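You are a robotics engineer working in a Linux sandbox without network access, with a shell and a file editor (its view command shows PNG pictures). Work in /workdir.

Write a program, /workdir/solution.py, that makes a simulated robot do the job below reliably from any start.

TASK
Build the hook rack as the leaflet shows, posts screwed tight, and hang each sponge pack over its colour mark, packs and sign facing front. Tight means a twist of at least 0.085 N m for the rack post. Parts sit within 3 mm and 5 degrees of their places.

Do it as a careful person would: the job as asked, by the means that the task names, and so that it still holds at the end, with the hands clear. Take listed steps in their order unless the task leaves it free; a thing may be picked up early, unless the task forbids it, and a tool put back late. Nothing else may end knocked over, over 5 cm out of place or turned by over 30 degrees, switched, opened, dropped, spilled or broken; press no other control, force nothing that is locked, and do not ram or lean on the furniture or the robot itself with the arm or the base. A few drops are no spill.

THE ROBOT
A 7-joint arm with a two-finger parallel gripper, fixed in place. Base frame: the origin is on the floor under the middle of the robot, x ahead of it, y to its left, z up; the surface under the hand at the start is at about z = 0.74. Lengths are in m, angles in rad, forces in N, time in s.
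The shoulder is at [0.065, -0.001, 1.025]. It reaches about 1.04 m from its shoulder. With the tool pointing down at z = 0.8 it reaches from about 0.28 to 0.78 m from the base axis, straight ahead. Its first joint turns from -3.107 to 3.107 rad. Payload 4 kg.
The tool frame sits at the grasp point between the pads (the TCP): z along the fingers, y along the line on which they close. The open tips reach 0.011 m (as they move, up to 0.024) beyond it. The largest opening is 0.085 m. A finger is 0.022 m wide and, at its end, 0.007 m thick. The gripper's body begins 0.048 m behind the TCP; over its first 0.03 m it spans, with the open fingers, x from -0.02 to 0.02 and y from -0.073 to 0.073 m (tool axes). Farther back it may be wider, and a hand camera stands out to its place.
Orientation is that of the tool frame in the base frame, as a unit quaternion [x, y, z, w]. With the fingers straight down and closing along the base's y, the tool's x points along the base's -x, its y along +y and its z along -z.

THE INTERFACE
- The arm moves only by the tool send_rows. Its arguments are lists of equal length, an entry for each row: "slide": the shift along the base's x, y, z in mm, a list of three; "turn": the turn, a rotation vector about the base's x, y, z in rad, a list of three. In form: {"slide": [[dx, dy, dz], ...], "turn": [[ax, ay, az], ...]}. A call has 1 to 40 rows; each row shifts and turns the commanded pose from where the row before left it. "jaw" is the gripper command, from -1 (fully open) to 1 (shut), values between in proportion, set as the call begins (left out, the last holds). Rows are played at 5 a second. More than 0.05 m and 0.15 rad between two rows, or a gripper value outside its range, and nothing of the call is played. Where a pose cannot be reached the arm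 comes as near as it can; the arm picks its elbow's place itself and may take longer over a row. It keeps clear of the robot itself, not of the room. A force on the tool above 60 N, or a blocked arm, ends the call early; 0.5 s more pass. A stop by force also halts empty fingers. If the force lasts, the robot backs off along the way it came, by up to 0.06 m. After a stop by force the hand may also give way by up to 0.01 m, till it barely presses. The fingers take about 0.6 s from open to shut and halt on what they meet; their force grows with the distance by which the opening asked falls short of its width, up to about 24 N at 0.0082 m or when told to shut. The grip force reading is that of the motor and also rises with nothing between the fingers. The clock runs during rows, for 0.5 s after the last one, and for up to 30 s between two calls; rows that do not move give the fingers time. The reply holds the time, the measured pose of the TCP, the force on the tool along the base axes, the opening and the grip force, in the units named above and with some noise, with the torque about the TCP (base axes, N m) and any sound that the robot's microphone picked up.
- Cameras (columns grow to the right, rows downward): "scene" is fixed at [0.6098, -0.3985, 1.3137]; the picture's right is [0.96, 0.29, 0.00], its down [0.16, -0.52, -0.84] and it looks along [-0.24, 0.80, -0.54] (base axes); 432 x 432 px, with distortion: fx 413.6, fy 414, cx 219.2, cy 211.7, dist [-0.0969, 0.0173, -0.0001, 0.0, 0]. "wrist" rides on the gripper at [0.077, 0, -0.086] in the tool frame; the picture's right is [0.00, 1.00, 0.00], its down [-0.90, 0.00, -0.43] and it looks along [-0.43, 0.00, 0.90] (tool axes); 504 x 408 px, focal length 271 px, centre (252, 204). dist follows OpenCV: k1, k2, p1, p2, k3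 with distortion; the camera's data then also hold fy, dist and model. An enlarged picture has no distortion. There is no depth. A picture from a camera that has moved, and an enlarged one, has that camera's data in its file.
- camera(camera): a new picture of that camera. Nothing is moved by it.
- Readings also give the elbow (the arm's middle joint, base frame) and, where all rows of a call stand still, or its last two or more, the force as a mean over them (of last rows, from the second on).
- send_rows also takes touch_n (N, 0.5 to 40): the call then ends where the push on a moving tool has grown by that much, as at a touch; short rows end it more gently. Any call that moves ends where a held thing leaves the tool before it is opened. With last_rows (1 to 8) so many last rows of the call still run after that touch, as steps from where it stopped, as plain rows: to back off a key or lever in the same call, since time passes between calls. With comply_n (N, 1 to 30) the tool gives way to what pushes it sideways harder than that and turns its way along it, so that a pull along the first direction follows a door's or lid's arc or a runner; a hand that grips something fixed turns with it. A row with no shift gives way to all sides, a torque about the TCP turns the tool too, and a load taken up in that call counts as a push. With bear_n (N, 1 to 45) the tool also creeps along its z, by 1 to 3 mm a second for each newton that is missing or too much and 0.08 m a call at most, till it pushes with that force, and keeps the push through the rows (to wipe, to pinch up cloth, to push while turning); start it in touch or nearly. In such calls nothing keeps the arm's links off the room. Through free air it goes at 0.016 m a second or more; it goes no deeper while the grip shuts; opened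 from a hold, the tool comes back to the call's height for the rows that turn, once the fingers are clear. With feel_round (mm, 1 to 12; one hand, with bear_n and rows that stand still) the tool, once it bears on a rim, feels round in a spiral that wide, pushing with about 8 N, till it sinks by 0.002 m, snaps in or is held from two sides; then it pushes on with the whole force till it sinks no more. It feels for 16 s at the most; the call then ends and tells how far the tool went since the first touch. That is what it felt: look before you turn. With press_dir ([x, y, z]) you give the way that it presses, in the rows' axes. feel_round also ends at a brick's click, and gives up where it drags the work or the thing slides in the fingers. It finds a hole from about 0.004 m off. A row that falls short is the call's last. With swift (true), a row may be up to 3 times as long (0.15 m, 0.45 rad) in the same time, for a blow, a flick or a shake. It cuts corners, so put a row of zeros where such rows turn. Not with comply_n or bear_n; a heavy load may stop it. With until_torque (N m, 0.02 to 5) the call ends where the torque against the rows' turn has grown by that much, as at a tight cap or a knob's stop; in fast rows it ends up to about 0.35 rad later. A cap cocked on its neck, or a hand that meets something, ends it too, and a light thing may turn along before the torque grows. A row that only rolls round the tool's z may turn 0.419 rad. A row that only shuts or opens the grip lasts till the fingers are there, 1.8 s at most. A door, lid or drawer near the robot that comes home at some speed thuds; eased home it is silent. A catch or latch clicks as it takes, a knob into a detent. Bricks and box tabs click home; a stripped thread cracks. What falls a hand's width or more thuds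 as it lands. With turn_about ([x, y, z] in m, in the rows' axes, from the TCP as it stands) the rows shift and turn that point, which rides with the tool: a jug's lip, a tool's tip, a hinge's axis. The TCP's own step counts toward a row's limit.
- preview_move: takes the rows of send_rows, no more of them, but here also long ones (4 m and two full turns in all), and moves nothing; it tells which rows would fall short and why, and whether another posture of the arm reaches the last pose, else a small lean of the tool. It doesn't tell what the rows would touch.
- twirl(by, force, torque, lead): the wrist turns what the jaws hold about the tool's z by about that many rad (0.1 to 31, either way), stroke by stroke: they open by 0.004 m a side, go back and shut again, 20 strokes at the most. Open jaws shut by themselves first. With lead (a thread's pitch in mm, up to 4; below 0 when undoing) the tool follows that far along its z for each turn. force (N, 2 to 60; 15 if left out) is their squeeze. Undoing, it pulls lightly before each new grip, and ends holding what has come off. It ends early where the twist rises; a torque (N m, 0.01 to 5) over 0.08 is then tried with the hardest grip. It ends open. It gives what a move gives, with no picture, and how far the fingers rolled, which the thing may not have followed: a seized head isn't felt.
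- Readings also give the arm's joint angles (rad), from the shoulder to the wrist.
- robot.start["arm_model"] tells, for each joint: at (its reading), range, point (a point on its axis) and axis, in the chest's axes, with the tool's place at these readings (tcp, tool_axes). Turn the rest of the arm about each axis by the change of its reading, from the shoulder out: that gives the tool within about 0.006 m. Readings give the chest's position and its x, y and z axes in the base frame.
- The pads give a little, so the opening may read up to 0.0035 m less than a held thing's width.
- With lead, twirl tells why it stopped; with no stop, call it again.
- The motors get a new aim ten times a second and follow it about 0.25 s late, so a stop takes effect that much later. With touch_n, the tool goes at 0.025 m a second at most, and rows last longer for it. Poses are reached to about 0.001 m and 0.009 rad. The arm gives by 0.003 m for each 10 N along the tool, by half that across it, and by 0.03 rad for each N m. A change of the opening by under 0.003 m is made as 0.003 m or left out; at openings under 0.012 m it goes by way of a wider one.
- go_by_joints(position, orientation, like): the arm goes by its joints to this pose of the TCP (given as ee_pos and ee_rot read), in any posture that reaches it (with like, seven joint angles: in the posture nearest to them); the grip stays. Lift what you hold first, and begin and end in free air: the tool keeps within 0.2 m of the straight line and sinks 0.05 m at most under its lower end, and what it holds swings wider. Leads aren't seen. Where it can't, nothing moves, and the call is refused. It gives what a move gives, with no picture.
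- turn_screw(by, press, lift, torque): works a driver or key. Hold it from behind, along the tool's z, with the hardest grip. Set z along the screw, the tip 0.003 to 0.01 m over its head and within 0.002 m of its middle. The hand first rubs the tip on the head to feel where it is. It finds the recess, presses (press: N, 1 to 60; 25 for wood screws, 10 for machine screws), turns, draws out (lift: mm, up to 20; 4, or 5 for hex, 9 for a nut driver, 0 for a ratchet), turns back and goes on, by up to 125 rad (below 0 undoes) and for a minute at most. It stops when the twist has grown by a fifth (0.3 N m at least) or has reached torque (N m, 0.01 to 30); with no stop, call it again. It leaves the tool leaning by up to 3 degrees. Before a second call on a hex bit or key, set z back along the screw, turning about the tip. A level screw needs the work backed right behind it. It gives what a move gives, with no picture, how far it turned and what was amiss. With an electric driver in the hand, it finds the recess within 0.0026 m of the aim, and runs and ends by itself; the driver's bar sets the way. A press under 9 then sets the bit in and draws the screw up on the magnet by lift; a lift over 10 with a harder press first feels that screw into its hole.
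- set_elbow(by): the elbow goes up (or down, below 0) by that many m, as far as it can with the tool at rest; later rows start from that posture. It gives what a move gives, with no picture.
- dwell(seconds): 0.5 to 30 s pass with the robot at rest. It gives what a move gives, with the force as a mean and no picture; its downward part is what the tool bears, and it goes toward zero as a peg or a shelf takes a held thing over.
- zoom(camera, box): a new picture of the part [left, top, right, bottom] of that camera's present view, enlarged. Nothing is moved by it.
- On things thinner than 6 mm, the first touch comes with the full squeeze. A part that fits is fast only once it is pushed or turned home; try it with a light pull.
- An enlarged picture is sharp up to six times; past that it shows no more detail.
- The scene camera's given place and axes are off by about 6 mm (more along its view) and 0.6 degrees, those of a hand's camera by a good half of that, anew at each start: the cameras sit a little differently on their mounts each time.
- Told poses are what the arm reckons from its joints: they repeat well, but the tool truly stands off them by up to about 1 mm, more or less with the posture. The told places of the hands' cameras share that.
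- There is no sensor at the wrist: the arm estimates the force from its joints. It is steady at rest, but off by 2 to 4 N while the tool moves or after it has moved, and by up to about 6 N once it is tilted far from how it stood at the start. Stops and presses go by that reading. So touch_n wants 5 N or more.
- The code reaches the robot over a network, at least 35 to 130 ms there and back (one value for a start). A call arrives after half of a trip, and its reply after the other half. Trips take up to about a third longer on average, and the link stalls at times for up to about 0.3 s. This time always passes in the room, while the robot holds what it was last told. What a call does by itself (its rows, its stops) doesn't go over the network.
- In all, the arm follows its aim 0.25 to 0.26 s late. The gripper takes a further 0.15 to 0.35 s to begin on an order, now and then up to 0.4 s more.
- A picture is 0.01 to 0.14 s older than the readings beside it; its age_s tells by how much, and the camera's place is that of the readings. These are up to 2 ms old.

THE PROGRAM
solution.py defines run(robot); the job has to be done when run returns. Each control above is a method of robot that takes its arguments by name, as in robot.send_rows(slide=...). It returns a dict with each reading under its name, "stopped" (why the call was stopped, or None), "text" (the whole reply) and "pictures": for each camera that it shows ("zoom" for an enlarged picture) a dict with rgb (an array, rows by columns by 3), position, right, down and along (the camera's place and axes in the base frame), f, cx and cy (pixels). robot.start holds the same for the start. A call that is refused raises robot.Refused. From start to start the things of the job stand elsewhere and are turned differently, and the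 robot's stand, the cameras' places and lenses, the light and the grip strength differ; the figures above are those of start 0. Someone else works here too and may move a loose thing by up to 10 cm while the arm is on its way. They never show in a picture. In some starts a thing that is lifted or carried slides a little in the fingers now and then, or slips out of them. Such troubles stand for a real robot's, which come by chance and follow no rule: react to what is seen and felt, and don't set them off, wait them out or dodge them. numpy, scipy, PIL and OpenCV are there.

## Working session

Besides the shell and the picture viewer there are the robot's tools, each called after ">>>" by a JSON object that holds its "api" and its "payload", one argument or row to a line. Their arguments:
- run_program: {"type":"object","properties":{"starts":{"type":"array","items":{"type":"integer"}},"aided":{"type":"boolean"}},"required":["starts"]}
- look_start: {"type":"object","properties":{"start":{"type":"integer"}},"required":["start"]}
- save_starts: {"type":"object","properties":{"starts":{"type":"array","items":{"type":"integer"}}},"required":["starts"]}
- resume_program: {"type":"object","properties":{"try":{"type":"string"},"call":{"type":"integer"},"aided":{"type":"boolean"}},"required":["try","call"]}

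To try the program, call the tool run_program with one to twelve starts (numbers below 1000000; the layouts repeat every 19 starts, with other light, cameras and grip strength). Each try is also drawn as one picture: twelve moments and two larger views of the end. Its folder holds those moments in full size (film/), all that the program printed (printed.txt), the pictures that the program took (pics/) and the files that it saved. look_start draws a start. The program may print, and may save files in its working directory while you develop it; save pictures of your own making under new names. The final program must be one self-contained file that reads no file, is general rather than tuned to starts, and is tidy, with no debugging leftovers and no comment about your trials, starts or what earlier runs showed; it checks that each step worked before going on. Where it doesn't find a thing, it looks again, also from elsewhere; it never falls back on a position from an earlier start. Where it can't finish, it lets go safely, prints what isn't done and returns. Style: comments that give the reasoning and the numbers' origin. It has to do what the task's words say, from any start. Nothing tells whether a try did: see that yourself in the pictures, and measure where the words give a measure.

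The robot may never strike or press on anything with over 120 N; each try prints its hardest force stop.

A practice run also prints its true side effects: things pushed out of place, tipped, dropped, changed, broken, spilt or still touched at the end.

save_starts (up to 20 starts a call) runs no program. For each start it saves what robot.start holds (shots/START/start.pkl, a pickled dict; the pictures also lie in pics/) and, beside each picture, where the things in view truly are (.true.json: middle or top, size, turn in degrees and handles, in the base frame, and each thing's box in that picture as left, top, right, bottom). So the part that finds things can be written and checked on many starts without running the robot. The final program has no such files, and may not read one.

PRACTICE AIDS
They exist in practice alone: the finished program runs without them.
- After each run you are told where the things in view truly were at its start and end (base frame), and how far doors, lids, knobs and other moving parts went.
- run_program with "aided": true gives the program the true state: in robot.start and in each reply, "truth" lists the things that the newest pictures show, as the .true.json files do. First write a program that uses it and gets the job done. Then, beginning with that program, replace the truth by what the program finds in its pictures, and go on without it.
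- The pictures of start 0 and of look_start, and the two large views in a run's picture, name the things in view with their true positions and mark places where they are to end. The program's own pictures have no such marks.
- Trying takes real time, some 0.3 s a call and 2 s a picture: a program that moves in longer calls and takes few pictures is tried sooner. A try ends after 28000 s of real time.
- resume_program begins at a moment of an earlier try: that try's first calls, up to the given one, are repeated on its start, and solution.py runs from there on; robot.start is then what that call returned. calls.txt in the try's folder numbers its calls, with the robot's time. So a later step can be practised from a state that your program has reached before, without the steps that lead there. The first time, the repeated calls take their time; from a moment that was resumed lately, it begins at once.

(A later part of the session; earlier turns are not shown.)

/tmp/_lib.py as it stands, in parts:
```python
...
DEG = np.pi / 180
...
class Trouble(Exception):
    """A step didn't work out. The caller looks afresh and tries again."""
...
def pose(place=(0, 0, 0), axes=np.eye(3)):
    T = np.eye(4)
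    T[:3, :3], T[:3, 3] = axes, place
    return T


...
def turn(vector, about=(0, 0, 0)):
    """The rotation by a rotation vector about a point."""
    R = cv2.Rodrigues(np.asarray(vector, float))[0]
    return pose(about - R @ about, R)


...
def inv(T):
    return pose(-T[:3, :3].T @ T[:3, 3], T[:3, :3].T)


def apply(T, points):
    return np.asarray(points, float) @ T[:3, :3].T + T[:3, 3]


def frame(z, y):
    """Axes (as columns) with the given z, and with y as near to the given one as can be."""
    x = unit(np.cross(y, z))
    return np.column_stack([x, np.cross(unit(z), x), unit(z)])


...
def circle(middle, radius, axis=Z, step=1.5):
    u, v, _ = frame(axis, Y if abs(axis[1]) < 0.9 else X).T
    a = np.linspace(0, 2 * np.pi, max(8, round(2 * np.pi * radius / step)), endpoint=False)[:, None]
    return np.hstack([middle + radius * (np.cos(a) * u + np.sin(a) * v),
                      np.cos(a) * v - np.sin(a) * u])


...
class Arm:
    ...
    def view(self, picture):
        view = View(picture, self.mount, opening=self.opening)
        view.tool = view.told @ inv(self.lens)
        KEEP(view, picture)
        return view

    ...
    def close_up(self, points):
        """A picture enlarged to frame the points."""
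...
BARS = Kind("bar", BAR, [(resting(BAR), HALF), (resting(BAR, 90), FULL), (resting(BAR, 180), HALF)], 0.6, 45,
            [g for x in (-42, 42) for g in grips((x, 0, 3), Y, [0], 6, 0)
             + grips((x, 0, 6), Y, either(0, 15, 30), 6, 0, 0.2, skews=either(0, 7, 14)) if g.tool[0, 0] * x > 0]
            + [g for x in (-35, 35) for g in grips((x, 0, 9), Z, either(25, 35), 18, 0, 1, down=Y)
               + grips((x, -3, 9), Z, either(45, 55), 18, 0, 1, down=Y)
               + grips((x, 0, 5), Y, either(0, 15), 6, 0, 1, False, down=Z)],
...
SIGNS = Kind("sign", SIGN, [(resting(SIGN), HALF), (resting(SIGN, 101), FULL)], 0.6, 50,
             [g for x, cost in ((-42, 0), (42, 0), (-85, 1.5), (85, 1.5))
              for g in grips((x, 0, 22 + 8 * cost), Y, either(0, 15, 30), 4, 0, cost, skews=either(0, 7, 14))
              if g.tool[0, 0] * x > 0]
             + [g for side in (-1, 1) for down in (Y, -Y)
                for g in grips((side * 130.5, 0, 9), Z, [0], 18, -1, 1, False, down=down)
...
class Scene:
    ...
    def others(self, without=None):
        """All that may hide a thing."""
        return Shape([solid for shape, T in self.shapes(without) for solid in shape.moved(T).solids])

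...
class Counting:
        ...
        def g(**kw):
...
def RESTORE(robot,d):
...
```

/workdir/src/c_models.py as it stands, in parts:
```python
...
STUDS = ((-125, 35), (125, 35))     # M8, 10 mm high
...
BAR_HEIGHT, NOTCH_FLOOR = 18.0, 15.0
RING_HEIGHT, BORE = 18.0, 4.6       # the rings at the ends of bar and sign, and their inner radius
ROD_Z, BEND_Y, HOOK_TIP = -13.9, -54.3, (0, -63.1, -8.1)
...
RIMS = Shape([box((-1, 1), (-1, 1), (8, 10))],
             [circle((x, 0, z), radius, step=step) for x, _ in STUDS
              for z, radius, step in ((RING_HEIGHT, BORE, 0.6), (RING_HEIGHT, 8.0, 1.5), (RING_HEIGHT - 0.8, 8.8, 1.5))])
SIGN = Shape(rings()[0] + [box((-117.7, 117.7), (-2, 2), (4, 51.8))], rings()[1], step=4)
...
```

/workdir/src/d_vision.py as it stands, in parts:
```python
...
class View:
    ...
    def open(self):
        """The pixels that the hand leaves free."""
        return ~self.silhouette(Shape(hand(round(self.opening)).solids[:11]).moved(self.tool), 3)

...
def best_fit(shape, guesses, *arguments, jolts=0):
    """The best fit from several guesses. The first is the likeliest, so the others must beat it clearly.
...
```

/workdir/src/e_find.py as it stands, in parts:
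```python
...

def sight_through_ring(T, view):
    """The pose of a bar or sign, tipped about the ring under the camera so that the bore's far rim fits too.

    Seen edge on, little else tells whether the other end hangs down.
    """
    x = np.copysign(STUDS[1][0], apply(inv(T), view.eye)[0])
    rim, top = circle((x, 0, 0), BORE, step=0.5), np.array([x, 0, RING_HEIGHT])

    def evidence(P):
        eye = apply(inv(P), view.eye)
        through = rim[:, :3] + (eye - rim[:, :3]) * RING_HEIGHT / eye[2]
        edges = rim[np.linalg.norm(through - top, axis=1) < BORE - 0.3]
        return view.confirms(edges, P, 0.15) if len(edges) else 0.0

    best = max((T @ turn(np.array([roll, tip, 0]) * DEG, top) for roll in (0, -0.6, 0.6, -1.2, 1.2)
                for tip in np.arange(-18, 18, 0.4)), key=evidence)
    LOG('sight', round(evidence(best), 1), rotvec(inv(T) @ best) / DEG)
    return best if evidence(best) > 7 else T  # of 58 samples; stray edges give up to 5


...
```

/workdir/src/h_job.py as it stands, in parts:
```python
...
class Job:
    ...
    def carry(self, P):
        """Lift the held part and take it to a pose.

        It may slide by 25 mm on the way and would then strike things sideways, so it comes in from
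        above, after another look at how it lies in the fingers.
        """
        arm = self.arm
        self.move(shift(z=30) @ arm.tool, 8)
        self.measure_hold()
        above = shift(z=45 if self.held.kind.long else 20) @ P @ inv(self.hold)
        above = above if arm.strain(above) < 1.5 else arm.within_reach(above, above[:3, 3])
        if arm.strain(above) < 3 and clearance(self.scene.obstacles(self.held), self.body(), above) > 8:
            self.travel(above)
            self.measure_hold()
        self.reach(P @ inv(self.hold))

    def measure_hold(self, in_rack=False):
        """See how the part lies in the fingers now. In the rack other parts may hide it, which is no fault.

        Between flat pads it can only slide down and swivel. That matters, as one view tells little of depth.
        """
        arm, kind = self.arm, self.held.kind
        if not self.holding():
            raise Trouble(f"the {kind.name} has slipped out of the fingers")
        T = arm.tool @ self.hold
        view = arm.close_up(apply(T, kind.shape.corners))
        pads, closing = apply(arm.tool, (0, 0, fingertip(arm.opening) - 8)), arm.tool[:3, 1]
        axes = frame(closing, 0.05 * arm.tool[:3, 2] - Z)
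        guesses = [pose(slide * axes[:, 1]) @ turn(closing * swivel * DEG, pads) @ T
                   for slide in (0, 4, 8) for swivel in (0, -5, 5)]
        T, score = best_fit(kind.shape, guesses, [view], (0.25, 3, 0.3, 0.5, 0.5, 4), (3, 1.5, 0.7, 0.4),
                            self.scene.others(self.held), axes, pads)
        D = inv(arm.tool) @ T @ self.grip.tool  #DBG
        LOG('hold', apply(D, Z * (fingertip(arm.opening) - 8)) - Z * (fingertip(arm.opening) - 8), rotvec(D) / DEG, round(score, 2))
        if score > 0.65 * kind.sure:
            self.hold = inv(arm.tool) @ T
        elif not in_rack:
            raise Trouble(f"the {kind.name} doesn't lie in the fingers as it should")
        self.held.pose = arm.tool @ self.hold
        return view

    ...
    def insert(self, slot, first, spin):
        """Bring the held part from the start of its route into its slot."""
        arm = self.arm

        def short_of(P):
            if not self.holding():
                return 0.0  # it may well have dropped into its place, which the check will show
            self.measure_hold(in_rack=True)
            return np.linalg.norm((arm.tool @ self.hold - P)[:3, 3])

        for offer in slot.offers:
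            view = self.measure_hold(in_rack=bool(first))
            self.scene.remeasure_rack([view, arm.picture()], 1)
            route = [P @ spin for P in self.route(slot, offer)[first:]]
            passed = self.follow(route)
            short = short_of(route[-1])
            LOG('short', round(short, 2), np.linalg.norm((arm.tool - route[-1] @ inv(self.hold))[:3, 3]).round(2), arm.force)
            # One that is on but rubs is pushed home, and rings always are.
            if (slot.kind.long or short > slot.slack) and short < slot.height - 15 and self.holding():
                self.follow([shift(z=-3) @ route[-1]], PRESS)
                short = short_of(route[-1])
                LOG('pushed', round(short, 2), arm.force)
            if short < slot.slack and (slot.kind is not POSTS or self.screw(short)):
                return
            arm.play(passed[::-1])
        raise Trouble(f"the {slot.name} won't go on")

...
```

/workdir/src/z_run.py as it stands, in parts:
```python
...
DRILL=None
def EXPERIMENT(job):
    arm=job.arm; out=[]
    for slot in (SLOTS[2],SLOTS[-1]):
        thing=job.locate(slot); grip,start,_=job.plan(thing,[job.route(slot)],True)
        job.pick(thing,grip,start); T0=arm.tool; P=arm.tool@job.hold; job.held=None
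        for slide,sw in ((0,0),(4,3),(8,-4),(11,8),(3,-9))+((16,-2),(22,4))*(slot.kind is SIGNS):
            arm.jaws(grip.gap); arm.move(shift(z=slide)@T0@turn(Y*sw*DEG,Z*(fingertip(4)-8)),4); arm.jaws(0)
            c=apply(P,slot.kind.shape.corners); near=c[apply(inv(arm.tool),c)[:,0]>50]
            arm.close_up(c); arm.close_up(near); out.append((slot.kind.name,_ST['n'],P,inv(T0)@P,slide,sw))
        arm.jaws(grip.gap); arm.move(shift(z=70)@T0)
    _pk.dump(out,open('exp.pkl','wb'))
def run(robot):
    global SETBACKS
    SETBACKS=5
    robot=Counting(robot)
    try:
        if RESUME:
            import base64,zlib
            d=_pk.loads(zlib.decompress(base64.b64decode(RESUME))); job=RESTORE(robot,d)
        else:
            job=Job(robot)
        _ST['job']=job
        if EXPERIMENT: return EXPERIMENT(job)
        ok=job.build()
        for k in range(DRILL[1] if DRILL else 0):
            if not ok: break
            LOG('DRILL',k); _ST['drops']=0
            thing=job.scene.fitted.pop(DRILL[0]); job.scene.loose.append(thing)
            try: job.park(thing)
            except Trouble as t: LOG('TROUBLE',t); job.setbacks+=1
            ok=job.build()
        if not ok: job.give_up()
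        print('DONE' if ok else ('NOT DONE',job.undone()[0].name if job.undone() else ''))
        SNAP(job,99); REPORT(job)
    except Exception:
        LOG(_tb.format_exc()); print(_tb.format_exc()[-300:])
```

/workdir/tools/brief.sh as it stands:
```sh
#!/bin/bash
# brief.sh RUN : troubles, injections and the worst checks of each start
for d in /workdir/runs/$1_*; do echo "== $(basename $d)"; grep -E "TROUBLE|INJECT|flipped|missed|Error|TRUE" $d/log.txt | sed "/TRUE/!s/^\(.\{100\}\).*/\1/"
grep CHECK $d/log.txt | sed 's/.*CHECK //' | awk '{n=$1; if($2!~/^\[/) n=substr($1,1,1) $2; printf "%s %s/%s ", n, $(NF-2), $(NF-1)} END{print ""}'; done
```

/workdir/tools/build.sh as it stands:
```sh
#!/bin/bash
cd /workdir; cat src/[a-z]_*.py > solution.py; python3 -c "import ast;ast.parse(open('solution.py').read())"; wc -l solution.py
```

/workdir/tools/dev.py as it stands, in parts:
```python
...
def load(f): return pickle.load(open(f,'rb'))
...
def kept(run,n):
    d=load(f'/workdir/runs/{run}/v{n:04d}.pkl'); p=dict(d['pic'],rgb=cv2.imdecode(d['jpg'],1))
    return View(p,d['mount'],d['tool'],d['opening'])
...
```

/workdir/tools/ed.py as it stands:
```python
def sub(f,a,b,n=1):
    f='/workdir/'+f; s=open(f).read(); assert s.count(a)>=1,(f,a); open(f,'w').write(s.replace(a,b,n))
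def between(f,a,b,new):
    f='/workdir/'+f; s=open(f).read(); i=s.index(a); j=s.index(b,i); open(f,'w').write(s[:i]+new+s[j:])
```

```bash
cd /workdir && python3 - <<'E'
exec(open('/workdir/tools/ed.py').read())
sub('src/c_models.py','18.0, 4.6       #','18.0, 4.65      #')
sub('src/c_models.py','(RING_HEIGHT, 8.0, 1.5), (RING_HEIGHT - 0.8, 8.8, 1.5)','(RING_HEIGHT, 8.1, 1.5), (RING_HEIGHT - 0.8, 8.9, 1.5)')
sub('src/e_find.py','> 7 else T  # of 58 samples; stray edges give up to 5','> 13 else T  # of 58 samples; stray edges don\'t make up a quarter circle')
sub('src/e_find.py','The pose of a bar or sign, tipped','The sign\'s pose, tipped')
f='src/h_job.py'
between(f,'''        guesses = [pose(slide * axes[:, 1])''','''        D = inv(arm.tool) @ T''','''        guesses = [pose(slide * axes[:, 1]) @ turn(closing * swivel * DEG, pads) @ T
                   for slide in (0, 4, 8, 14, 21) for swivel in (0, -5, 5, -11, 11)]
        slack = (0.25, 3, 0.3, 0.5, 0.5, 4)
        if kind is SIGNS and self.grip.fits:
            # It is seen edge on, so how far it has slid is told by the size of its ring.
            ring = arm.close_up(apply(T, circle(near_ring(T, view.eye), 14)[:, :3]))
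            T = best_fit(RIMS, guesses, [ring], (3, 20, 1, 2, 0.1, 0.1), (3, 1.5, 0.7, 0.3, 0.12), None, axes, pads)[0]
            guesses, slack = [T if in_rack else sight_through_ring(T, ring)], (0.1, 0.1, 0.3, 0.5, 0.5, 0.05)
        T, score = best_fit(kind.shape, guesses, [view], slack, (3, 1.5, 0.7, 0.4),
                            self.scene.others(self.held), axes, pads)
''')
sub('src/e_find.py','''def sight_through_ring(''','''def near_ring(T, eye):
    """The middle of the top of the sign's ring that is nearer to the eye, in the sign's frame."""
    return np.array([np.copysign(STUDS[1][0], apply(inv(T), eye)[0]), 0, RING_HEIGHT])


def sight_through_ring(''')
between('src/e_find.py','''    x = np.copysign(STUDS[1][0], apply(inv(T), view.eye)[0])''','''
    def evidence''','''    top = near_ring(T, view.eye)
    rim = circle(top * X, BORE, step=0.5)
''')
sub(f,'''        self.measure_hold()
        above = ''','''        self.measure_hold()
        if self.held.kind is SIGNS and np.linalg.norm((self.hold @ self.grip.tool)[:3, 3]) > 18:  # of the 30 mm gripped
            raise Trouble("the sign has slid nearly out of the fingers")
        above = ''')
sub(f,'''            self.measure_hold(in_rack=True)
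''','''            if slot.kind.long and arm.opening > self.grip.width + 1.2:
                return np.inf  # it levers the fingers apart: a ring has run down beside its pin
            self.measure_hold(in_rack=True)
''')
sub(f,".round(2), arm.force)",".round(2), arm.force, arm.opening)")
sub(f,"LOG('pushed', round(short, 2), arm.force)","LOG('pushed', round(short, 2), arm.force, arm.opening)")
s=open('/workdir/src/z_run.py').read()
a=s.index('def EXPERIMENT'); b=s.index('def run')
s=s[:a]+s[b:]; s=s.replace("        if EXPERIMENT: return EXPERIMENT(job)\n","")
open('/workdir/src/z_run.py','w').write(s)
E
cat > /tmp/hs2.py <<'E'
exec(open('/workdir/tools/dev.py').read())
def LOG(*a): pass
class A: pass
def test(run,n,P,H,name,kind):
    job=RESTORE(None,load(f'/workdir/runs/025_{run[4:]}/snap0.pkl')); vs=[kept(run,n-1),kept(run,n)]; v=vs[0]
    job.arm.tool=v.tool; job.arm.opening=v.opening; job.arm.close_up=lambda p: vs.pop(0)
    job.held=[t for t in job.scene.loose if t.kind is kind][0]; job.hold=H
    job.grip=min(kind.grips,key=lambda g:np.abs(g.tool-inv(H)).sum()); t=time.time()
    job.measure_hold(); D=inv(P)@job.held.pose; near=125*np.sign((P[:3,0]@v.tool[:3,0]))
    print(run[:3],name,'[x%.1f y%.1f zn%.1f zf%.1f yf%.1f]'%(*(apply(D,(near,0,18))-(near,0,18)),apply(D,(-near,0,18))[2]-18,apply(D,(-near,0,18))[1]),round(time.time()-t,1))
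for run in ('026_start3','027_start4'):
    for k,n,P,H,sl,sw in load(f'/workdir/runs/{run}/exp.pkl'): test(run,n,P,H,f'{k} {sl} {sw}',SIGNS if k=='sign' else BARS)
E
python3 /tmp/hs2.py
```

```text
026 bar 0 0 [x0.2 y0.2 zn1.1 zf-3.4 yf-0.6] 0.8
026 bar 4 3 [x0.4 y0.7 zn0.1 zf-2.8 yf-0.2] 0.7
026 bar 8 -4 [x0.3 y1.1 zn0.5 zf-0.5 yf-0.3] 0.7
026 bar 11 8 [x0.2 y0.4 zn0.5 zf-1.7 yf-1.0] 0.7
026 bar 3 -9 [x-0.0 y-0.1 zn0.5 zf-1.1 yf-0.7] 0.7
026 sign 0 0 [x0.3 y-0.8 zn-0.2 zf-0.7 yf-0.6] 0.4
026 sign 4 3 [x0.1 y-0.9 zn0.2 zf1.2 yf0.2] 0.5
026 sign 8 -4 [x0.0 y-0.8 zn-0.1 zf0.7 yf-0.0] 0.5
026 sign 11 8 [x-0.1 y-0.5 zn0.2 zf-0.1 yf-0.5] 0.5
026 sign 3 -9 [x0.2 y0.3 zn0.0 zf-1.9 yf-0.2] 0.5
026 sign 16 -2 [x0.1 y-0.4 zn0.4 zf0.9 yf-0.1] 0.5
026 sign 22 4 [x-0.1 y-0.3 zn0.5 zf0.7 yf0.1] 0.5
027 bar 0 0 [x-0.2 y0.1 zn1.2 zf-2.2 yf-0.3] 0.7
027 bar 4 3 [x-0.4 y-1.0 zn2.0 zf-3.2 yf-1.2] 0.7
027 bar 8 -4 [x0.5 y1.0 zn-0.3 zf-1.2 yf-0.4] 0.7
027 bar 11 8 [x-0.4 y0.3 zn-0.1 zf-0.0 yf-0.2] 0.7
027 bar 3 -9 [x0.3 y-0.2 zn0.1 zf-1.4 yf0.6] 0.8
027 sign 0 0 [x-0.2 y0.4 zn0.4 zf3.7 yf1.0] 0.5
027 sign 4 3 [x0.4 y0.3 zn1.2 zf0.7 yf1.4] 0.5
027 sign 8 -4 [x-0.2 y0.3 zn1.9 zf6.2 yf1.5] 0.5
027 sign 11 8 [x0.3 y-0.4 zn1.2 zf-0.6 yf0.6] 0.5
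027 sign 3 -9 [x-0.3 y0.1 zn0.8 zf-0.8 yf0.9] 0.4
027 sign 16 -2 [x-0.1 y0.2 zn1.6 zf4.4 yf1.7] 0.4
027 sign 22 4 [x0.2 y-0.2 zn2.3 zf3.7 yf1.2] 0.5
```

```bash
cd /workdir && python3 - <<'E'
exec(open('/workdir/tools/ed.py').read())
f='src/h_job.py'
sub(f,'''        guesses = [pose(slide * axes[:, 1]) @ turn(closing * swivel * DEG, pads) @ T
                   for slide in (0, 4, 8, 14, 21) for swivel in (0, -5, 5, -11, 11)]
''','''        count = 5 if kind.long else 3  # these are held deep and off their middle, so they can move further
        guesses = [pose(slide * axes[:, 1]) @ turn(closing * swivel * DEG, pads) @ T
                   for slide in (0, 4, 8, 14, 21)[:count] for swivel in (0, -5, 5, -11, 11)[:count]]
''')
E
bash tools/build.sh
```

```text
2194 solution.py
```

>>> {"api": "run_program", "payload": {
  "starts": [13,14,15,17,18,0],
  "aided": true
}}

```text
start 13: the program ran to its end; ended at 389 s after 135 calls; force stops 0; side effects: none; picture: runs/028_start13/film.png
truly, at the start (base frame, m): hook rack base middle [0.518, 0.343, 0.751], turned -52.0 degrees; notched bar middle [0.414, 0.141, 0.749], turned -45.0 degrees; saddle hook middle [0.55, 0.099, 0.771], turned -48.0 degrees; saddle hook middle [0.58, 0.065, 0.771], turned -48.0 degrees; saddle hook middle [0.611, 0.032, 0.771], turned -48.0 degrees; pink sponge pack middle [0.326, 0.475, 0.785], turned 87.0 degrees; orange sponge pack middle [0.454, 0.582, 0.785], turned -67.0 degrees; purple sponge pack middle [0.244, 0.335, 0.785], turned -33.0 degrees; hook rack sign middle [0.371, 0.327, 0.766], turned 135.0 degrees; rack post middle [0.687, 0.216, 0.75], turned 33.0 degrees; rack post middle [0.805, 0.191, 0.818], turned 115.0 degrees; hook holder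 middle [0.596, 0.08, 0.76], turned -48.0 degrees; hook rack leaflet middle [0.719, 0.574, 0.873], turned -52.0 degrees
truly, at the end (base frame, m): hook rack base middle [0.518, 0.343, 0.751], turned -52.0 degrees; notched bar middle [0.414, 0.141, 0.749], turned -45.0 degrees; saddle hook middle [0.55, 0.099, 0.771], turned -48.0 degrees; saddle hook middle [0.58, 0.065, 0.771], turned -48.0 degrees; saddle hook middle [0.611, 0.032, 0.771], turned -48.0 degrees; pink sponge pack middle [0.326, 0.475, 0.785], turned 87.0 degrees; orange sponge pack middle [0.454, 0.582, 0.785], turned -67.0 degrees; purple sponge pack middle [0.244, 0.335, 0.785], turned -33.0 degrees; hook rack sign middle [0.371, 0.327, 0.766], turned 135.0 degrees; rack post middle [0.688, 0.214, 0.75], turned -40.0 degrees; rack post middle [0.469, 0.463, 0.831], turned -169.0 degrees; hook holder middle [0.596, 0.08, 0.76], turned -48.0 degrees; hook rack leaflet middle [0.719, 0.574, 0.873], turned -52.0 degrees; address label middle [0.285, 0.653, 0.815], turned -45.0 degrees
truly, parts that move: brown carton back top flap turns from 90 (shut) to 0 (open) degrees: 0 at the start, 0 to 0 on the way, 0 at the end; brown carton right top flap turns from 90 (shut) to 0 (open) degrees: -0 at the start, -0 to -0 on the way, -0 at the end; brown carton right wall turns from 90 (shut) to 0 (open) degrees: 2 at the start, 2 to 2 on the way, 2 at the end; brown carton right bottom flap turns from 90 (shut) to 0 (open) degrees: -0 at the start, -0 to -0 on the way, -0 at the end; brown carton back bottom flap turns from 90 (shut) to 0 (open) degrees: 0 at the start, 0 to 0 on the way, 0 at the end
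Setback: no clear way for the hand
Setback: no clear way for the hand
Setback: no clear way for the hand
Setback: no clear way for the hand
Setback: no clear way for the hand
('NOT DONE', 'right post')

start 14: the program ran to its end; ended at 1084 s after 496 calls; force stops 0; side effects: none; picture: runs/028_start14/film.png
truly, at the start (base frame, m): hook rack base middle [0.626, 0.375, 0.751], turned -44.0 degrees; notched bar middle [0.534, 0.127, 0.749], turned -43.0 degrees; saddle hook middle [0.662, 0.13, 0.771], turned -55.0 degrees; saddle hook middle [0.688, 0.094, 0.771], turned -55.0 degrees; saddle hook middle [0.714, 0.057, 0.771], turned -55.0 degrees; pink sponge pack middle [0.411, 0.284, 0.785], turned -47.0 degrees; orange sponge pack middle [0.45, 0.471, 0.785], turned 70.0 degrees; purple sponge pack middle [0.29, 0.433, 0.785], turned -35.0 degrees; hook rack sign middle [0.464, 0.319, 0.766], turned 139.0 degrees; rack post middle [0.811, 0.274, 0.818], turned 167.0 degrees; rack post middle [0.774, 0.189, 0.818], turned 119.0 degrees; hook holder middle [0.706, 0.106, 0.76], turned -55.0 degrees; wrapped soap middle [0.767, -0.074, 0.765], turned -45.0 degrees
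truly, at the end (base frame, m): hook rack base middle [0.595, 0.345, 0.751], turned -52.0 degrees; notched bar middle [0.622, 0.367, 0.881], turned 128.0 degrees; saddle hook middle [0.643, 0.294, 0.876], turned -52.0 degrees; saddle hook middle [0.6, 0.349, 0.876], turned -52.0 degrees; saddle hook middle [0.557, 0.404, 0.876], turned -52.0 degrees; pink sponge pack middle [0.554, 0.401, 0.838], turned -52.0 degrees; orange sponge pack middle [0.596, 0.346, 0.838], turned -53.0 degrees; purple sponge pack middle [0.639, 0.291, 0.838], turned -52.0 degrees; hook rack sign middle [0.622, 0.366, 0.916], turned -52.0 degrees; rack post middle [0.699, 0.268, 0.831], turned -160.0 degrees; rack post middle [0.545, 0.465, 0.831], turned 20.0 degrees; hook holder middle [0.707, 0.107, 0.76], turned -55.0 degrees; address label middle [0.356, 0.653, 0.815], turned -45.0 degrees; face powder box middle [0.18, 0.52, 0.752], turned -45.0 degrees
truly, parts that move: brown carton right wall turns from 90 (shut) to 0 (open) degrees: 2 at the start, 2 to 2 on the way, 2 at the end; brown carton right bottom flap turns from 90 (shut) to 0 (open) degrees: -0 at the start, -0 to -0 on the way, -0 at the end; brown carton back bottom flap turns from 90 (shut) to 0 (open) degrees: 0 at the start, 0 to 0 on the way, 0 at the end; brown carton right top flap turns from 90 (shut) to 0 (open) degrees: -0 at the start, -0 to -0 on the way, -0 at the end
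DONE

start 15: the program ran to its end; ended at 969 s after 461 calls; force stops 0; side effects: none; picture: runs/028_start15/film.png
truly, at the start (base frame, m): hook rack base middle [0.513, 0.345, 0.751], turned -39.0 degrees; notched bar middle [0.371, 0.213, 0.749], turned -37.0 degrees; saddle hook middle [0.538, 0.082, 0.771], turned -58.0 degrees; saddle hook middle [0.562, 0.043, 0.771], turned -58.0 degrees; saddle hook middle [0.585, 0.005, 0.771], turned -58.0 degrees; pink sponge pack middle [0.33, 0.461, 0.785], turned -64.0 degrees; orange sponge pack middle [0.372, 0.556, 0.785], turned 102.0 degrees; purple sponge pack middle [0.25, 0.363, 0.785], turned -53.0 degrees; hook rack sign middle [0.418, 0.283, 0.766], turned -43.0 degrees; rack post middle [0.733, 0.289, 0.818], turned 113.0 degrees; rack post middle [0.708, 0.126, 0.818], turned 158.0 degrees; face powder box middle [0.11, 0.52, 0.752], turned -45.0 degrees; address label middle [0.285, 0.653, 0.815], turned -45.0 degrees; mascara box middle [0.177, 0.601, 0.751], turned -45.0 degrees; label feeder middle [0.33, 0.697, 0.777], turned -45.0 degrees
truly, at the end (base frame, m): hook rack base middle [0.513, 0.345, 0.751], turned -39.0 degrees; notched bar middle [0.535, 0.372, 0.882], turned -39.0 degrees; saddle hook middle [0.517, 0.35, 0.875], turned -39.0 degrees; saddle hook middle [0.462, 0.393, 0.875], turned -39.0 degrees; saddle hook middle [0.572, 0.306, 0.875], turned -39.0 degrees; pink sponge pack middle [0.459, 0.39, 0.836], turned -38.0 degrees; orange sponge pack middle [0.515, 0.347, 0.836], turned -37.0 degrees; purple sponge pack middle [0.569, 0.302, 0.836], turned -39.0 degrees; hook rack sign middle [0.532, 0.366, 0.926], turned -36.0 degrees; rack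 post middle [0.633, 0.294, 0.831], turned -125.0 degrees; rack post middle [0.437, 0.45, 0.831], turned -157.0 degrees; hook rack leaflet middle [0.657, 0.609, 0.873], turned -49.0 degrees; hook holder middle [0.58, 0.055, 0.76], turned -59.0 degrees; address label middle [0.285, 0.653, 0.815], turned -45.0 degrees
truly, parts that move: brown carton right top flap turns from 90 (shut) to 0 (open) degrees: -0 at the start, -0 to -0 on the way, -0 at the end; brown carton back top flap turns from 90 (shut) to 0 (open) degrees: 0 at the start, 0 to 0 on the way, 0 at the end; brown carton right bottom flap turns from 90 (shut) to 0 (open) degrees: -0 at the start, -0 to -0 on the way, -0 at the end; brown carton back bottom flap turns from 90 (shut) to 0 (open) degrees: 0 at the start, 0 to 0 on the way, 0 at the end; brown carton right wall turns from 90 (shut) to 0 (open) degrees: 2 at the start, 2 to 2 on the way, 2 at the end
Setback: the arm stopped: stopped in row 8: the held thing left the tool; the commanded pose is now the measured one
Setback: the sign isn't in its place
)
    ~~~~~~~~~~~~^^^^^^^^^^^^^^^^^^^^^^^^^^^^^^^^^^^^^^^^^^^^^^^^^^^^
  File "solution.py", line 1552, in confirm
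    scene.mirages += [thing] * (again and thing.score > 0)
                     ~~~~~~~~^~~~~~~~~~~~~~~~~~~~~~~~~~~~~
TypeError: can't multiply sequence by non-int of type 'numpy.bool'

start 17: the program ran to its end; ended at 1102 s after 489 calls; force stops 0; side effects: none; picture: runs/028_start17/film.png
truly, at the start (base frame, m): hook rack base middle [0.494, 0.395, 0.751], turned -35.0 degrees; notched bar middle [0.331, 0.287, 0.749], turned -44.0 degrees; saddle hook middle [0.492, 0.178, 0.746], turned -135.0 degrees; saddle hook middle [0.558, 0.117, 0.771], turned -54.0 degrees; saddle hook middle [0.584, 0.08, 0.771], turned -54.0 degrees; pink sponge pack middle [0.297, 0.489, 0.785], turned -37.0 degrees; orange sponge pack middle [0.333, 0.54, 0.785], turned -65.0 degrees; purple sponge pack middle [0.184, 0.398, 0.785], turned -48.0 degrees; hook rack sign middle [0.405, 0.3, 0.766], turned -45.0 degrees; rack post middle [0.699, 0.293, 0.818], turned 105.0 degrees; rack post middle [0.677, 0.225, 0.75], turned 171.0 degrees; label feeder middle [0.294, 0.733, 0.777], turned -45.0 degrees; hook rack leaflet middle [0.696, 0.571, 0.873], turned -29.0 degrees; hook holder middle [0.575, 0.13, 0.76], turned -54.0 degrees
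truly, at the end (base frame, m): hook rack base middle [0.494, 0.396, 0.751], turned -35.0 degrees; notched bar middle [0.514, 0.424, 0.882], turned 145.0 degrees; saddle hook middle [0.555, 0.36, 0.876], turned -35.0 degrees; saddle hook middle [0.44, 0.44, 0.876], turned -35.0 degrees; saddle hook middle [0.497, 0.4, 0.876], turned -35.0 degrees; pink sponge pack middle [0.438, 0.437, 0.837], turned -35.0 degrees; orange sponge pack middle [0.495, 0.397, 0.837], turned -36.0 degrees; purple sponge pack middle [0.553, 0.356, 0.837], turned -35.0 degrees; hook rack sign middle [0.514, 0.424, 0.917], turned -35.0 degrees; rack post middle [0.412, 0.496, 0.831], turned 33.0 degrees; rack post middle [0.616, 0.353, 0.831], turned -72.0 degrees; hook holder middle [0.576, 0.13, 0.76], turned -54.0 degrees; hook rack leaflet middle [0.696, 0.571, 0.873], turned -29.0 degrees; address label middle [0.25, 0.688, 0.815], turned -45.0 degrees
truly, parts that move: brown carton back top flap turns from 90 (shut) to 0 (open) degrees: 0 at the start, 0 to 0 on the way, 0 at the end; brown carton back wall turns from 90 (shut) to 0 (open) degrees: 178 at the start, 178 to 178 on the way, 178 at the end; brown carton back bottom flap turns from 90 (shut) to 0 (open) degrees: 0 at the start, 0 to 0 on the way, 0 at the end; brown carton right top flap turns from 90 (shut) to 0 (open) degrees: -0 at the start, -0 to -0 on the way, -0 at the end; brown carton right wall turns from 90 (shut) to 0 (open) degrees: 2 at the start, 2 to 2 on the way, 2 at the end; brown carton right bottom flap turns from 90 (shut) to 0 (open) degrees: -0 at the start, -0 to -0 on the way, -0 at the end
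DONE

start 18: the program ran to its end; ended at 1032 s after 491 calls; force stops 0; side effects: none; picture: runs/028_start18/film.png
truly, at the start (base frame, m): hook rack base middle [0.504, 0.406, 0.751], turned -47.0 degrees; notched bar middle [0.334, 0.268, 0.749], turned -54.0 degrees; saddle hook middle [0.537, 0.143, 0.755], turned -17.0 degrees; saddle hook middle [0.589, 0.135, 0.771], turned -32.0 degrees; saddle hook middle [0.627, 0.111, 0.771], turned -32.0 degrees; pink sponge pack middle [0.29, 0.498, 0.785], turned 174.0 degrees; orange sponge pack middle [0.391, 0.592, 0.785], turned -73.0 degrees; purple sponge pack middle [0.192, 0.4, 0.785], turned -24.0 degrees; hook rack sign middle [0.448, 0.31, 0.766], turned -51.0 degrees; rack post middle [0.642, 0.273, 0.818], turned 143.0 degrees; rack post middle [0.771, 0.28, 0.818], turned 110.0 degrees; hook holder middle [0.601, 0.153, 0.76], turned -32.0 degrees; address label middle [0.25, 0.688, 0.815], turned -45.0 degrees
truly, at the end (base frame, m): hook rack base middle [0.504, 0.407, 0.751], turned -47.0 degrees; notched bar middle [0.53, 0.431, 0.882], turned 133.0 degrees; saddle hook middle [0.556, 0.36, 0.875], turned -47.0 degrees; saddle hook middle [0.461, 0.462, 0.875], turned -47.0 degrees; saddle hook middle [0.509, 0.411, 0.875], turned -47.0 degrees; pink sponge pack middle [0.458, 0.46, 0.836], turned -46.0 degrees; orange sponge pack middle [0.506, 0.408, 0.836], turned -48.0 degrees; purple sponge pack middle [0.554, 0.358, 0.836], turned -46.0 degrees; hook rack sign middle [0.529, 0.43, 0.917], turned -47.0 degrees; rack post middle [0.444, 0.522, 0.831], turned 174.0 degrees; rack post middle [0.615, 0.339, 0.831], turned 95.0 degrees; hook holder middle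 [0.601, 0.153, 0.76], turned -32.0 degrees; hook rack leaflet middle [0.696, 0.599, 0.873], turned -43.0 degrees; address label middle [0.25, 0.688, 0.815], turned -45.0 degrees
truly, parts that move: brown carton right wall turns from 90 (shut) to 0 (open) degrees: 2 at the start, 2 to 2 on the way, 2 at the end; brown carton right top flap turns from 90 (shut) to 0 (open) degrees: -0 at the start, -0 to -0 on the way, -0 at the end; brown carton right bottom flap turns from 90 (shut) to 0 (open) degrees: -0 at the start, -0 to -0 on the way, -0 at the end; brown carton back bottom flap turns from 90 (shut) to 0 (open) degrees: 0 at the start, 0 to 0 on the way, 0 at the end
Setback: the bar isn't in its place
DONE

start 0: the program ran to its end; ended at 1054 s after 515 calls; force stops 0; side effects: none; picture: runs/028_start0/film.png
truly, at the start (base frame, m): hook rack base middle [0.454, 0.356, 0.751], turned -54.0 degrees; notched bar middle [0.325, 0.207, 0.749], turned -48.0 degrees; saddle hook middle [0.518, 0.135, 0.771], turned -49.0 degrees; saddle hook middle [0.547, 0.101, 0.771], turned -49.0 degrees; saddle hook middle [0.576, 0.067, 0.771], turned -49.0 degrees; pink sponge pack middle [0.285, 0.487, 0.785], turned -48.0 degrees; orange sponge pack middle [0.426, 0.595, 0.785], turned -80.0 degrees; purple sponge pack middle [0.184, 0.34, 0.785], turned -29.0 degrees; hook rack sign middle [0.375, 0.274, 0.766], turned -41.0 degrees; rack post middle [0.63, 0.217, 0.75], turned -93.0 degrees; rack post middle [0.666, 0.153, 0.818], turned 148.0 degrees; face powder box middle [0.039, 0.52, 0.752], turned -45.0 degrees; address label middle [0.214, 0.653, 0.815], turned -45.0 degrees; mascara box middle [0.106, 0.601, 0.751],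 turned -45.0 degrees; label feeder middle [0.259, 0.697, 0.777], turned -45.0 degrees; brown carton right bottom flap middle [-0.048, 0.638, 0.744], turned to -0.0 degrees (shut 90.0, open 0.0)
truly, at the end (base frame, m): hook rack base middle [0.455, 0.356, 0.751], turned -54.0 degrees; notched bar middle [0.483, 0.377, 0.882], turned 126.0 degrees; saddle hook middle [0.459, 0.361, 0.875], turned -54.0 degrees; saddle hook middle [0.419, 0.417, 0.875], turned -54.0 degrees; saddle hook middle [0.501, 0.303, 0.875], turned -54.0 degrees; pink sponge pack middle [0.415, 0.414, 0.836], turned -53.0 degrees; orange sponge pack middle [0.456, 0.358, 0.836], turned -53.0 degrees; purple sponge pack middle [0.496, 0.3, 0.836], turned -53.0 degrees; hook rack sign middle [0.481, 0.374, 0.926], turned -53.0 degrees; rack post middle [0.556, 0.276, 0.831], turned -77.0 degrees; rack post middle [0.409, 0.478, 0.831], turned -173.0 degrees; hook rack leaflet middle [0.674, 0.47, 0.873], turned -50.0 degrees; hook holder middle [0.564, 0.116, 0.76], turned -49.0 degrees; address label middle [0.214, 0.653, 0.815], turned -45.0 degrees
truly, parts that move: brown carton right bottom flap turns from 90 (shut) to 0 (open) degrees: -0 at the start, -0 to -0 on the way, -0 at the end; brown carton right top flap turns from 90 (shut) to 0 (open) degrees: -0 at the start, -0 to -0 on the way, -0 at the end; brown carton back bottom flap turns from 90 (shut) to 0 (open) degrees: 0 at the start, 0 to 0 on the way, 0 at the end; brown carton right wall turns from 90 (shut) to 0 (open) degrees: 2 at the start, 2 to 2 on the way, 2 at the end
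Setback: the arm stopped: stopped in row 13: the held thing left the tool; the commanded pose is now the measured one
Setback: the sign isn't in its place
DONE
```

```bash
cd /workdir && bash tools/brief.sh 028; grep -h level runs/028*/log.txt
```

```text
== 028_start0
[352] TROUBLE the arm stopped: stopped in row 13: the held thing left the tool; the commanded pose i
[451] TROUBLE the sign isn't in its place 
[515] TRUE bar[-1,35,142]y-180t4 hook[-2,6,135]y0t7 hook[-71,7,135]y0t7 hook[70,6,135]y0t7 pack[-70,2,96]y1t1 pack[-1,2,96]y1t1 pack[69,0,96]y1t1 sign[1,32,186]y1t6 post[124,35,91]y-23t0 post[-126,34,91]y-119t0
lpost 0.8/0.55 rpost 1.0/0.57 bar 0.2/0.64 lhook 0.9/0.74 mhook 1.2/0.75 rhook 0.9/0.73 lpack 0.8/0.66 mpack 1.4/0.64 rpack 1.4/0.66 sign 9.9/0.63 sign 11.9/0.72 sign 8.5/0.71 sign 2.4/0.4 lpost 1.1/0.6 rpost 0.4/0.61 bar 3.2/0.71 bar 2.0/0.61 lhook 1.9/0.54 mhook 2.6/0.56 rhook 2.2/0.48 lpack 1.5/0.58 mpack 1.4/0.6 rpack 2.0/0.61 sign 4.9/0.62 
== 028_start13
[127] TROUBLE no clear way for the hand 
[127] TROUBLE no clear way for the hand 
[127] TROUBLE no clear way for the hand 
[127] TROUBLE no clear way for the hand 
[127] TROUBLE no clear way for the hand 
[135] TRUE bar[95,-206,9]y7t0 hook[212,-125,31]y4t3 hook[257,-122,31]y4t3 hook[302,-118,31]y4t3 pack[-222,-70,45]y139t0 pack[-228,97,45]y-15t0 pack[-162,-221,45]y19t0 sign[-78,-126,26]y-173t0 post[206,55,10]y12t94 post[-125,35,91]y-117t0
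lpost 0.7/0.66 
== 028_start14
[496] TRUE bar[-1,35,141]y-180t1 hook[70,6,136]y0t5 hook[0,6,136]y0t5 hook[-70,6,136]y0t5 pack[-69,2,98]y0t1 pack[0,1,98]y-1t1 pack[70,1,98]y0t1 sign[0,34,176]y0t1 post[125,35,91]y-108t0 post[-125,34,91]y72t0
lpost 1.5/0.63 rpost 1.0/0.61 bar 0.2/0.66 lhook 0.9/0.73 mhook 0.8/0.71 rhook 0.7/0.71 lpack 0.7/0.67 mpack 1.2/0.68 rpack 1.2/0.7 sign 2.0/0.83 lpost 0.9/0.58 rpost 0.9/0.61 bar 1.0/0.74 lhook 1.1/0.57 mhook 1.0/0.56 rhook 1.1/0.57 lpack 1.0/0.6 mpack 1.0/0.65 rpack 0.8/0.67 sign 1.6/0.57 
== 028_start15
[387] TROUBLE the arm stopped: stopped in row 8: the held thing left the tool; the commanded pose is
[451] TROUBLE the sign isn't in its place 
TypeError: can't multiply sequence by non-int of type 'numpy.bool'
lpost 1.3/0.67 rpost 1.0/0.66 bar 0.3/0.73 lhook 1.0/0.73 mhook 0.6/0.73 rhook 0.6/0.72 lpack 0.5/0.69 mpack 1.4/0.74 rpack 0.9/0.75 sign 8.2/0.55 sign 7.8/0.49 
== 028_start17
[489] TRUE bar[0,34,142]y-180t3 hook[71,5,136]y0t6 hook[-69,5,136]y0t6 hook[0,5,136]y0t6 pack[-69,1,97]y0t1 pack[0,1,97]y-1t1 pack[71,1,97]y0t1 sign[0,34,177]y0t3 post[-125,35,91]y68t0 post[125,35,91]y-37t0
lpost 1.1/0.66 rpost 1.6/0.67 bar 0.3/0.74 lhook 0.7/0.72 mhook 1.1/0.75 rhook 1.2/0.75 lpack 0.7/0.72 mpack 0.9/0.73 rpack 1.5/0.74 sign 1.8/0.81 lpost 1.9/0.59 rpost 2.9/0.65 bar 2.1/0.69 lhook 1.3/0.57 mhook 1.2/0.55 rhook 1.5/0.5 lpack 0.5/0.67 mpack 0.2/0.7 rpack 1.0/0.71 sign 1.5/0.74 
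== 028_start18
[200] TROUBLE the bar isn't in its place 
[491] TRUE bar[0,35,142]y-180t4 hook[70,6,135]y0t7 hook[-70,6,135]y0t7 hook[0,6,135]y0t7 pack[-70,3,96]y1t1 pack[1,2,96]y-1t1 pack[70,3,96]y1t1 sign[0,34,177]y0t4 post[-125,35,91]y-139t0 post[125,35,91]y142t0
lpost 0.7/0.55 rpost 1.3/0.57 bar 10.0/0.66 bar 10.3/0.65 bar 0.9/0.58 lhook 0.9/0.71 mhook 0.8/0.73 rhook 0.5/0.74 lpack 0.6/0.67 mpack 1.5/0.67 rpack 0.4/0.62 sign 10.3/0.62 sign 2.3/0.65 lpost 1.2/0.55 rpost 0.9/0.64 bar 2.2/0.83 lhook 1.8/0.51 mhook 2.4/0.54 rhook 2.2/0.52 lpack 1.4/0.58 mpack 1.3/0.59 rpack 1.5/0.61 sign 15.5/0.64 sign 1.1/0.53 
[433] level [ 0.7  8.  10. ] [0.2 7.3 3.9] 4.0
[480] level [0.4 7.6 8.2] [-0.6  7.8  2.5] 4.0
[479] level [-1.6  4.  12.6] [-1.2  3.6  7.7] 3.8
[433] level [-2.4  8.6 13. ] [-0.4 10.1  8.4] 4.0
[472] level [-0.6  5.  12.7] [-0.1  6.6  8.8] 3.9
[456] level [ 2.4  8.5 10.8] [2.7 8.8 5.2] 4.0
```

```bash
cd /workdir && for s in 0 15; do echo "== $s"; awk '/SNAP 9 /{f=1} f' runs/028_start$s/log.txt | grep -E "plan|hold|short|pushed|level|CHECK sign|TROUBLE|stopped|sight|rack" | sed 's/stopped in row.*//; s/array//g' | cut -c1-115; done; echo == 18;  awk '/SNAP 2 0/{f=1} /SNAP 3/{f=0} f' runs/028_start18/log.txt | grep -E "hold|short|pushed|CHECK|TROUBLE|stopped|rack" | sed 's/stopped in row.*//' | cut -c1-115
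```

```text
== 0
[405] plan sign True 0.59 (4, 20, ([ 0.,  0., -1.]), ([429.11,   0.  ,   0.56,  -1.34]), ([606.04,  -0.  ,   1.23, 
[415] sight 22.9 [-0.6 -0.   0. ]
[415] hold [ 0.8  -0.6  -2.32] [-0.03  0.   -0.13] 0.63
[418] sight 18.7 [0. 2. 0.]
[418] hold [ 1.19 -0.6  -5.3 ] [-0.25 -2.   -0.15] 0.68
[421] sight 11.7 [-0.  -1.6 -0. ]
[421] hold [ 0.86 -0.67 -5.17] [-0.37 -2.   -0.08] 0.71
[422] rack [ 0.32  0.49 -0.03] -0.09 0.68
[423] stopped [507.5 344.7 934.5] [-1.5 -1.2  0.1] 4.0 
[425] hold [ 1.07 -0.74 -2.88] [-0.21 -2.   -0.05] 0.7
[425] short 2.99 2.7 [-1.5 -1.2  0.1] 4.0
[428] hold [ 0.86 -0.64 -1.89] [-0.27 -2.   -0.07] 0.68
[428] pushed 1.44 [-1.3 -2.   6.7] 4.0
[433] level [ 0.7  8.  10. ] [0.2 7.3 3.9] 4.0
[442] rack [-0.46 -0.5  -0.36] 0.06 0.56
[442] CHECK sign [ 0.04 -5.66  8.12] [ 2.32 -0.83 -0.75] 9.9 0.63 938.4
[451] CHECK sign [-1.95 -5.53 10.37] [ 3.8 -4.1 -1.6] 11.9 0.72 947.2
[451] TROUBLE the sign isn't in its place 
[458] plan sign True 0.55 (4, 20, ([ 0.,  0., -1.]), ([596.33,   0.09,   1.17,   1.28]), ([613.69,  -0.  ,   1.25, 
[468] hold [ 0.   -0.66 -0.12] [0.25 0.   0.05] 0.66
[469] rack [ 0.48  0.02 -0.12] -0.04 0.63
[472] hold [-0.42 -0.69  0.55] [0.23 0.   0.09] 0.62
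[472] short 1.33 1.56 [-1.4 -0.3  0. ] 4.0
[475] hold [-0.46 -0.81  0.44] [0.49 0.   0.1 ] 0.63
[475] pushed 1.53 [-3.4 -3.8  5.9] 4.0
[480] level [0.4 7.6 8.2] [-0.6  7.8  2.5] 4.0
[489] rack [-0.21  0.01 -0.01] 0.03 0.56
[489] CHECK sign [ 0.87 -3.23  7.86] [3.45 3.01 0.76] 8.5 0.71 1011.3
[498] CHECK sign [-0.13 -1.86  1.55] [ 4.14 -0.21 -0.13] 2.4 0.4 1019.9
[504] rack [-0.04  0.08  0.07] -0.03 0.59
[513] CHECK sign [0.55 0.97 4.76] [ 2.9   1.08 -1.28] 4.9 0.62 1040.7
== 15
[379] plan sign True 0.52 (4, 20, ([ 0.,  0., -1.]), ([466.51,   0.  ,   0.64,  -1.33]), ([653.82,   0.  ,   1.36, 
[387] stopped [448.3 254.8 817.9] [-1.4  0.1  1.4] 0.0 
[387] TROUBLE the arm stopped: 
[405] plan sign True 0.52 (4, 20, ([ 0.,  0., -1.]), ([466.51,  -0.01,   0.64,  -1.31]), ([653.82,   0.  ,   1.36, 
[415] sight 26.0 [ 0. -0.  0.]
[415] hold [ 0.54 -0.14 -3.57] [-0.06 -0.    0.01] 0.73
[418] sight 23.4 [ 0.6 -0.4 -0. ]
[418] hold [ 0.42 -0.02 -3.2 ] [0.09 0.4  0.02] 0.72
[421] sight 21.0 [-0.   0.4 -0. ]
[421] hold [ 0.54 -0.16 -3.58] [-0.09 -0.    0.03] 0.76
[422] rack [-0.02  0.16  0.02] -0.11 0.69
[425] hold [ 0.97 -0.36 -3.71] [ 0.05 -0.    0.01] 0.77
[425] short 3.07 2.95 [-0.7 -0.3  6.7] 4.0
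[428] hold [ 0.86 -0.41 -3.71] [-0.02 -0.   -0.07] 0.77
[428] pushed 2.95 [-1.9 -1.2 13.5] 4.0
[433] level [-2.4  8.6 13. ] [-0.4 10.1  8.4] 4.0
[442] rack [-0.07 -0.06 -0.22] 0.12 0.58
[442] CHECK sign [-1.94 -6.54  4.52] [ 4.62 -1.66  1.71] 8.2 0.55 946.8
[451] CHECK sign [ 0.04 -6.28  4.59] [4.86 0.21 1.96] 7.8 0.49 955.8
[451] TROUBLE the sign isn't in its place 
== 18
[166] hold [-0.34 -0.16 -0.28] [-0.07 -0.75  0.02] 0.63
[168] hold [-0.27 -0.15 -0.69] [ 0.01  0.16 -0.03] 0.63
[170] hold [-0.33 -0.32 -0.58] [ 0.12  0.22 -0.06] 0.61
[171] rack [-0.08 -0.01 -0.11] 0.01 0.86
[173] hold [-0.25 -0.45 -0.92] [ 0.1   0.33 -0.2 ] 0.61
[173] short 1.03 0.97 [-0.1  0.4 -0.2] 6.0
[175] hold [ 0.65 -0.56  9.37] [-0.17  4.37 -0.05] 0.61
[175] pushed 13.28 [-2.   0.1  4.9] 6.0
[177] hold [ 0.43 -0.44  5.69] [-0.28  5.04  0.12] 0.69
[178] rack [-0.01 -0.11 -0.04] 0.03 0.85
[180] hold [ 0.39 -0.7   5.99] [-0.14  5.94 -0.03] 0.66
[180] short 0.91 1.36 [-1.3  0.5  1.5] 6.0
[182] hold [ 0.43 -0.52  5.71] [-0.21  6.26 -0.06] 0.66
[182] pushed 0.92 [-4.3 -1.8  6.2] 6.0
[191] rack [ 0.24 -0.02  0.03] 0.06 0.62
[191] CHECK bar [-0.14 -0.16 10.04] [ 0.41  3.98 -0.11] 10.0 0.66 550.9
[200] CHECK bar [ 0.05 -0.22 10.26] [-0.2   3.97 -0.07] 10.3 0.65 560.5
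[200] TROUBLE the bar isn't in its place 
[216] hold [ 0.52 -0.22  0.04] [ 0.05 -0.41 -0.18] 0.57
[217] rack [-0.34 -0.09 -0.1 ] -0.07 0.86
[219] hold [ 0.8  -0.34 -0.47] [-0.01  0.31 -0.08] 0.6
[219] short 1.05 1.23 [-2.  -0.2  1.4] 6.0
[221] hold [ 0.73 -0.44 -0.82] [-0.08  0.02  0.06] 0.58
[221] pushed 0.74 [-2.2  0.4  4.8] 6.0
[230] rack [ 0.44  0.09 -0.14] -0.01 0.68
[230] CHECK bar [ 0.09 -0.76  0.53] [-4.26 -0.21 -0.21] 0.9 0.58 617.0
```

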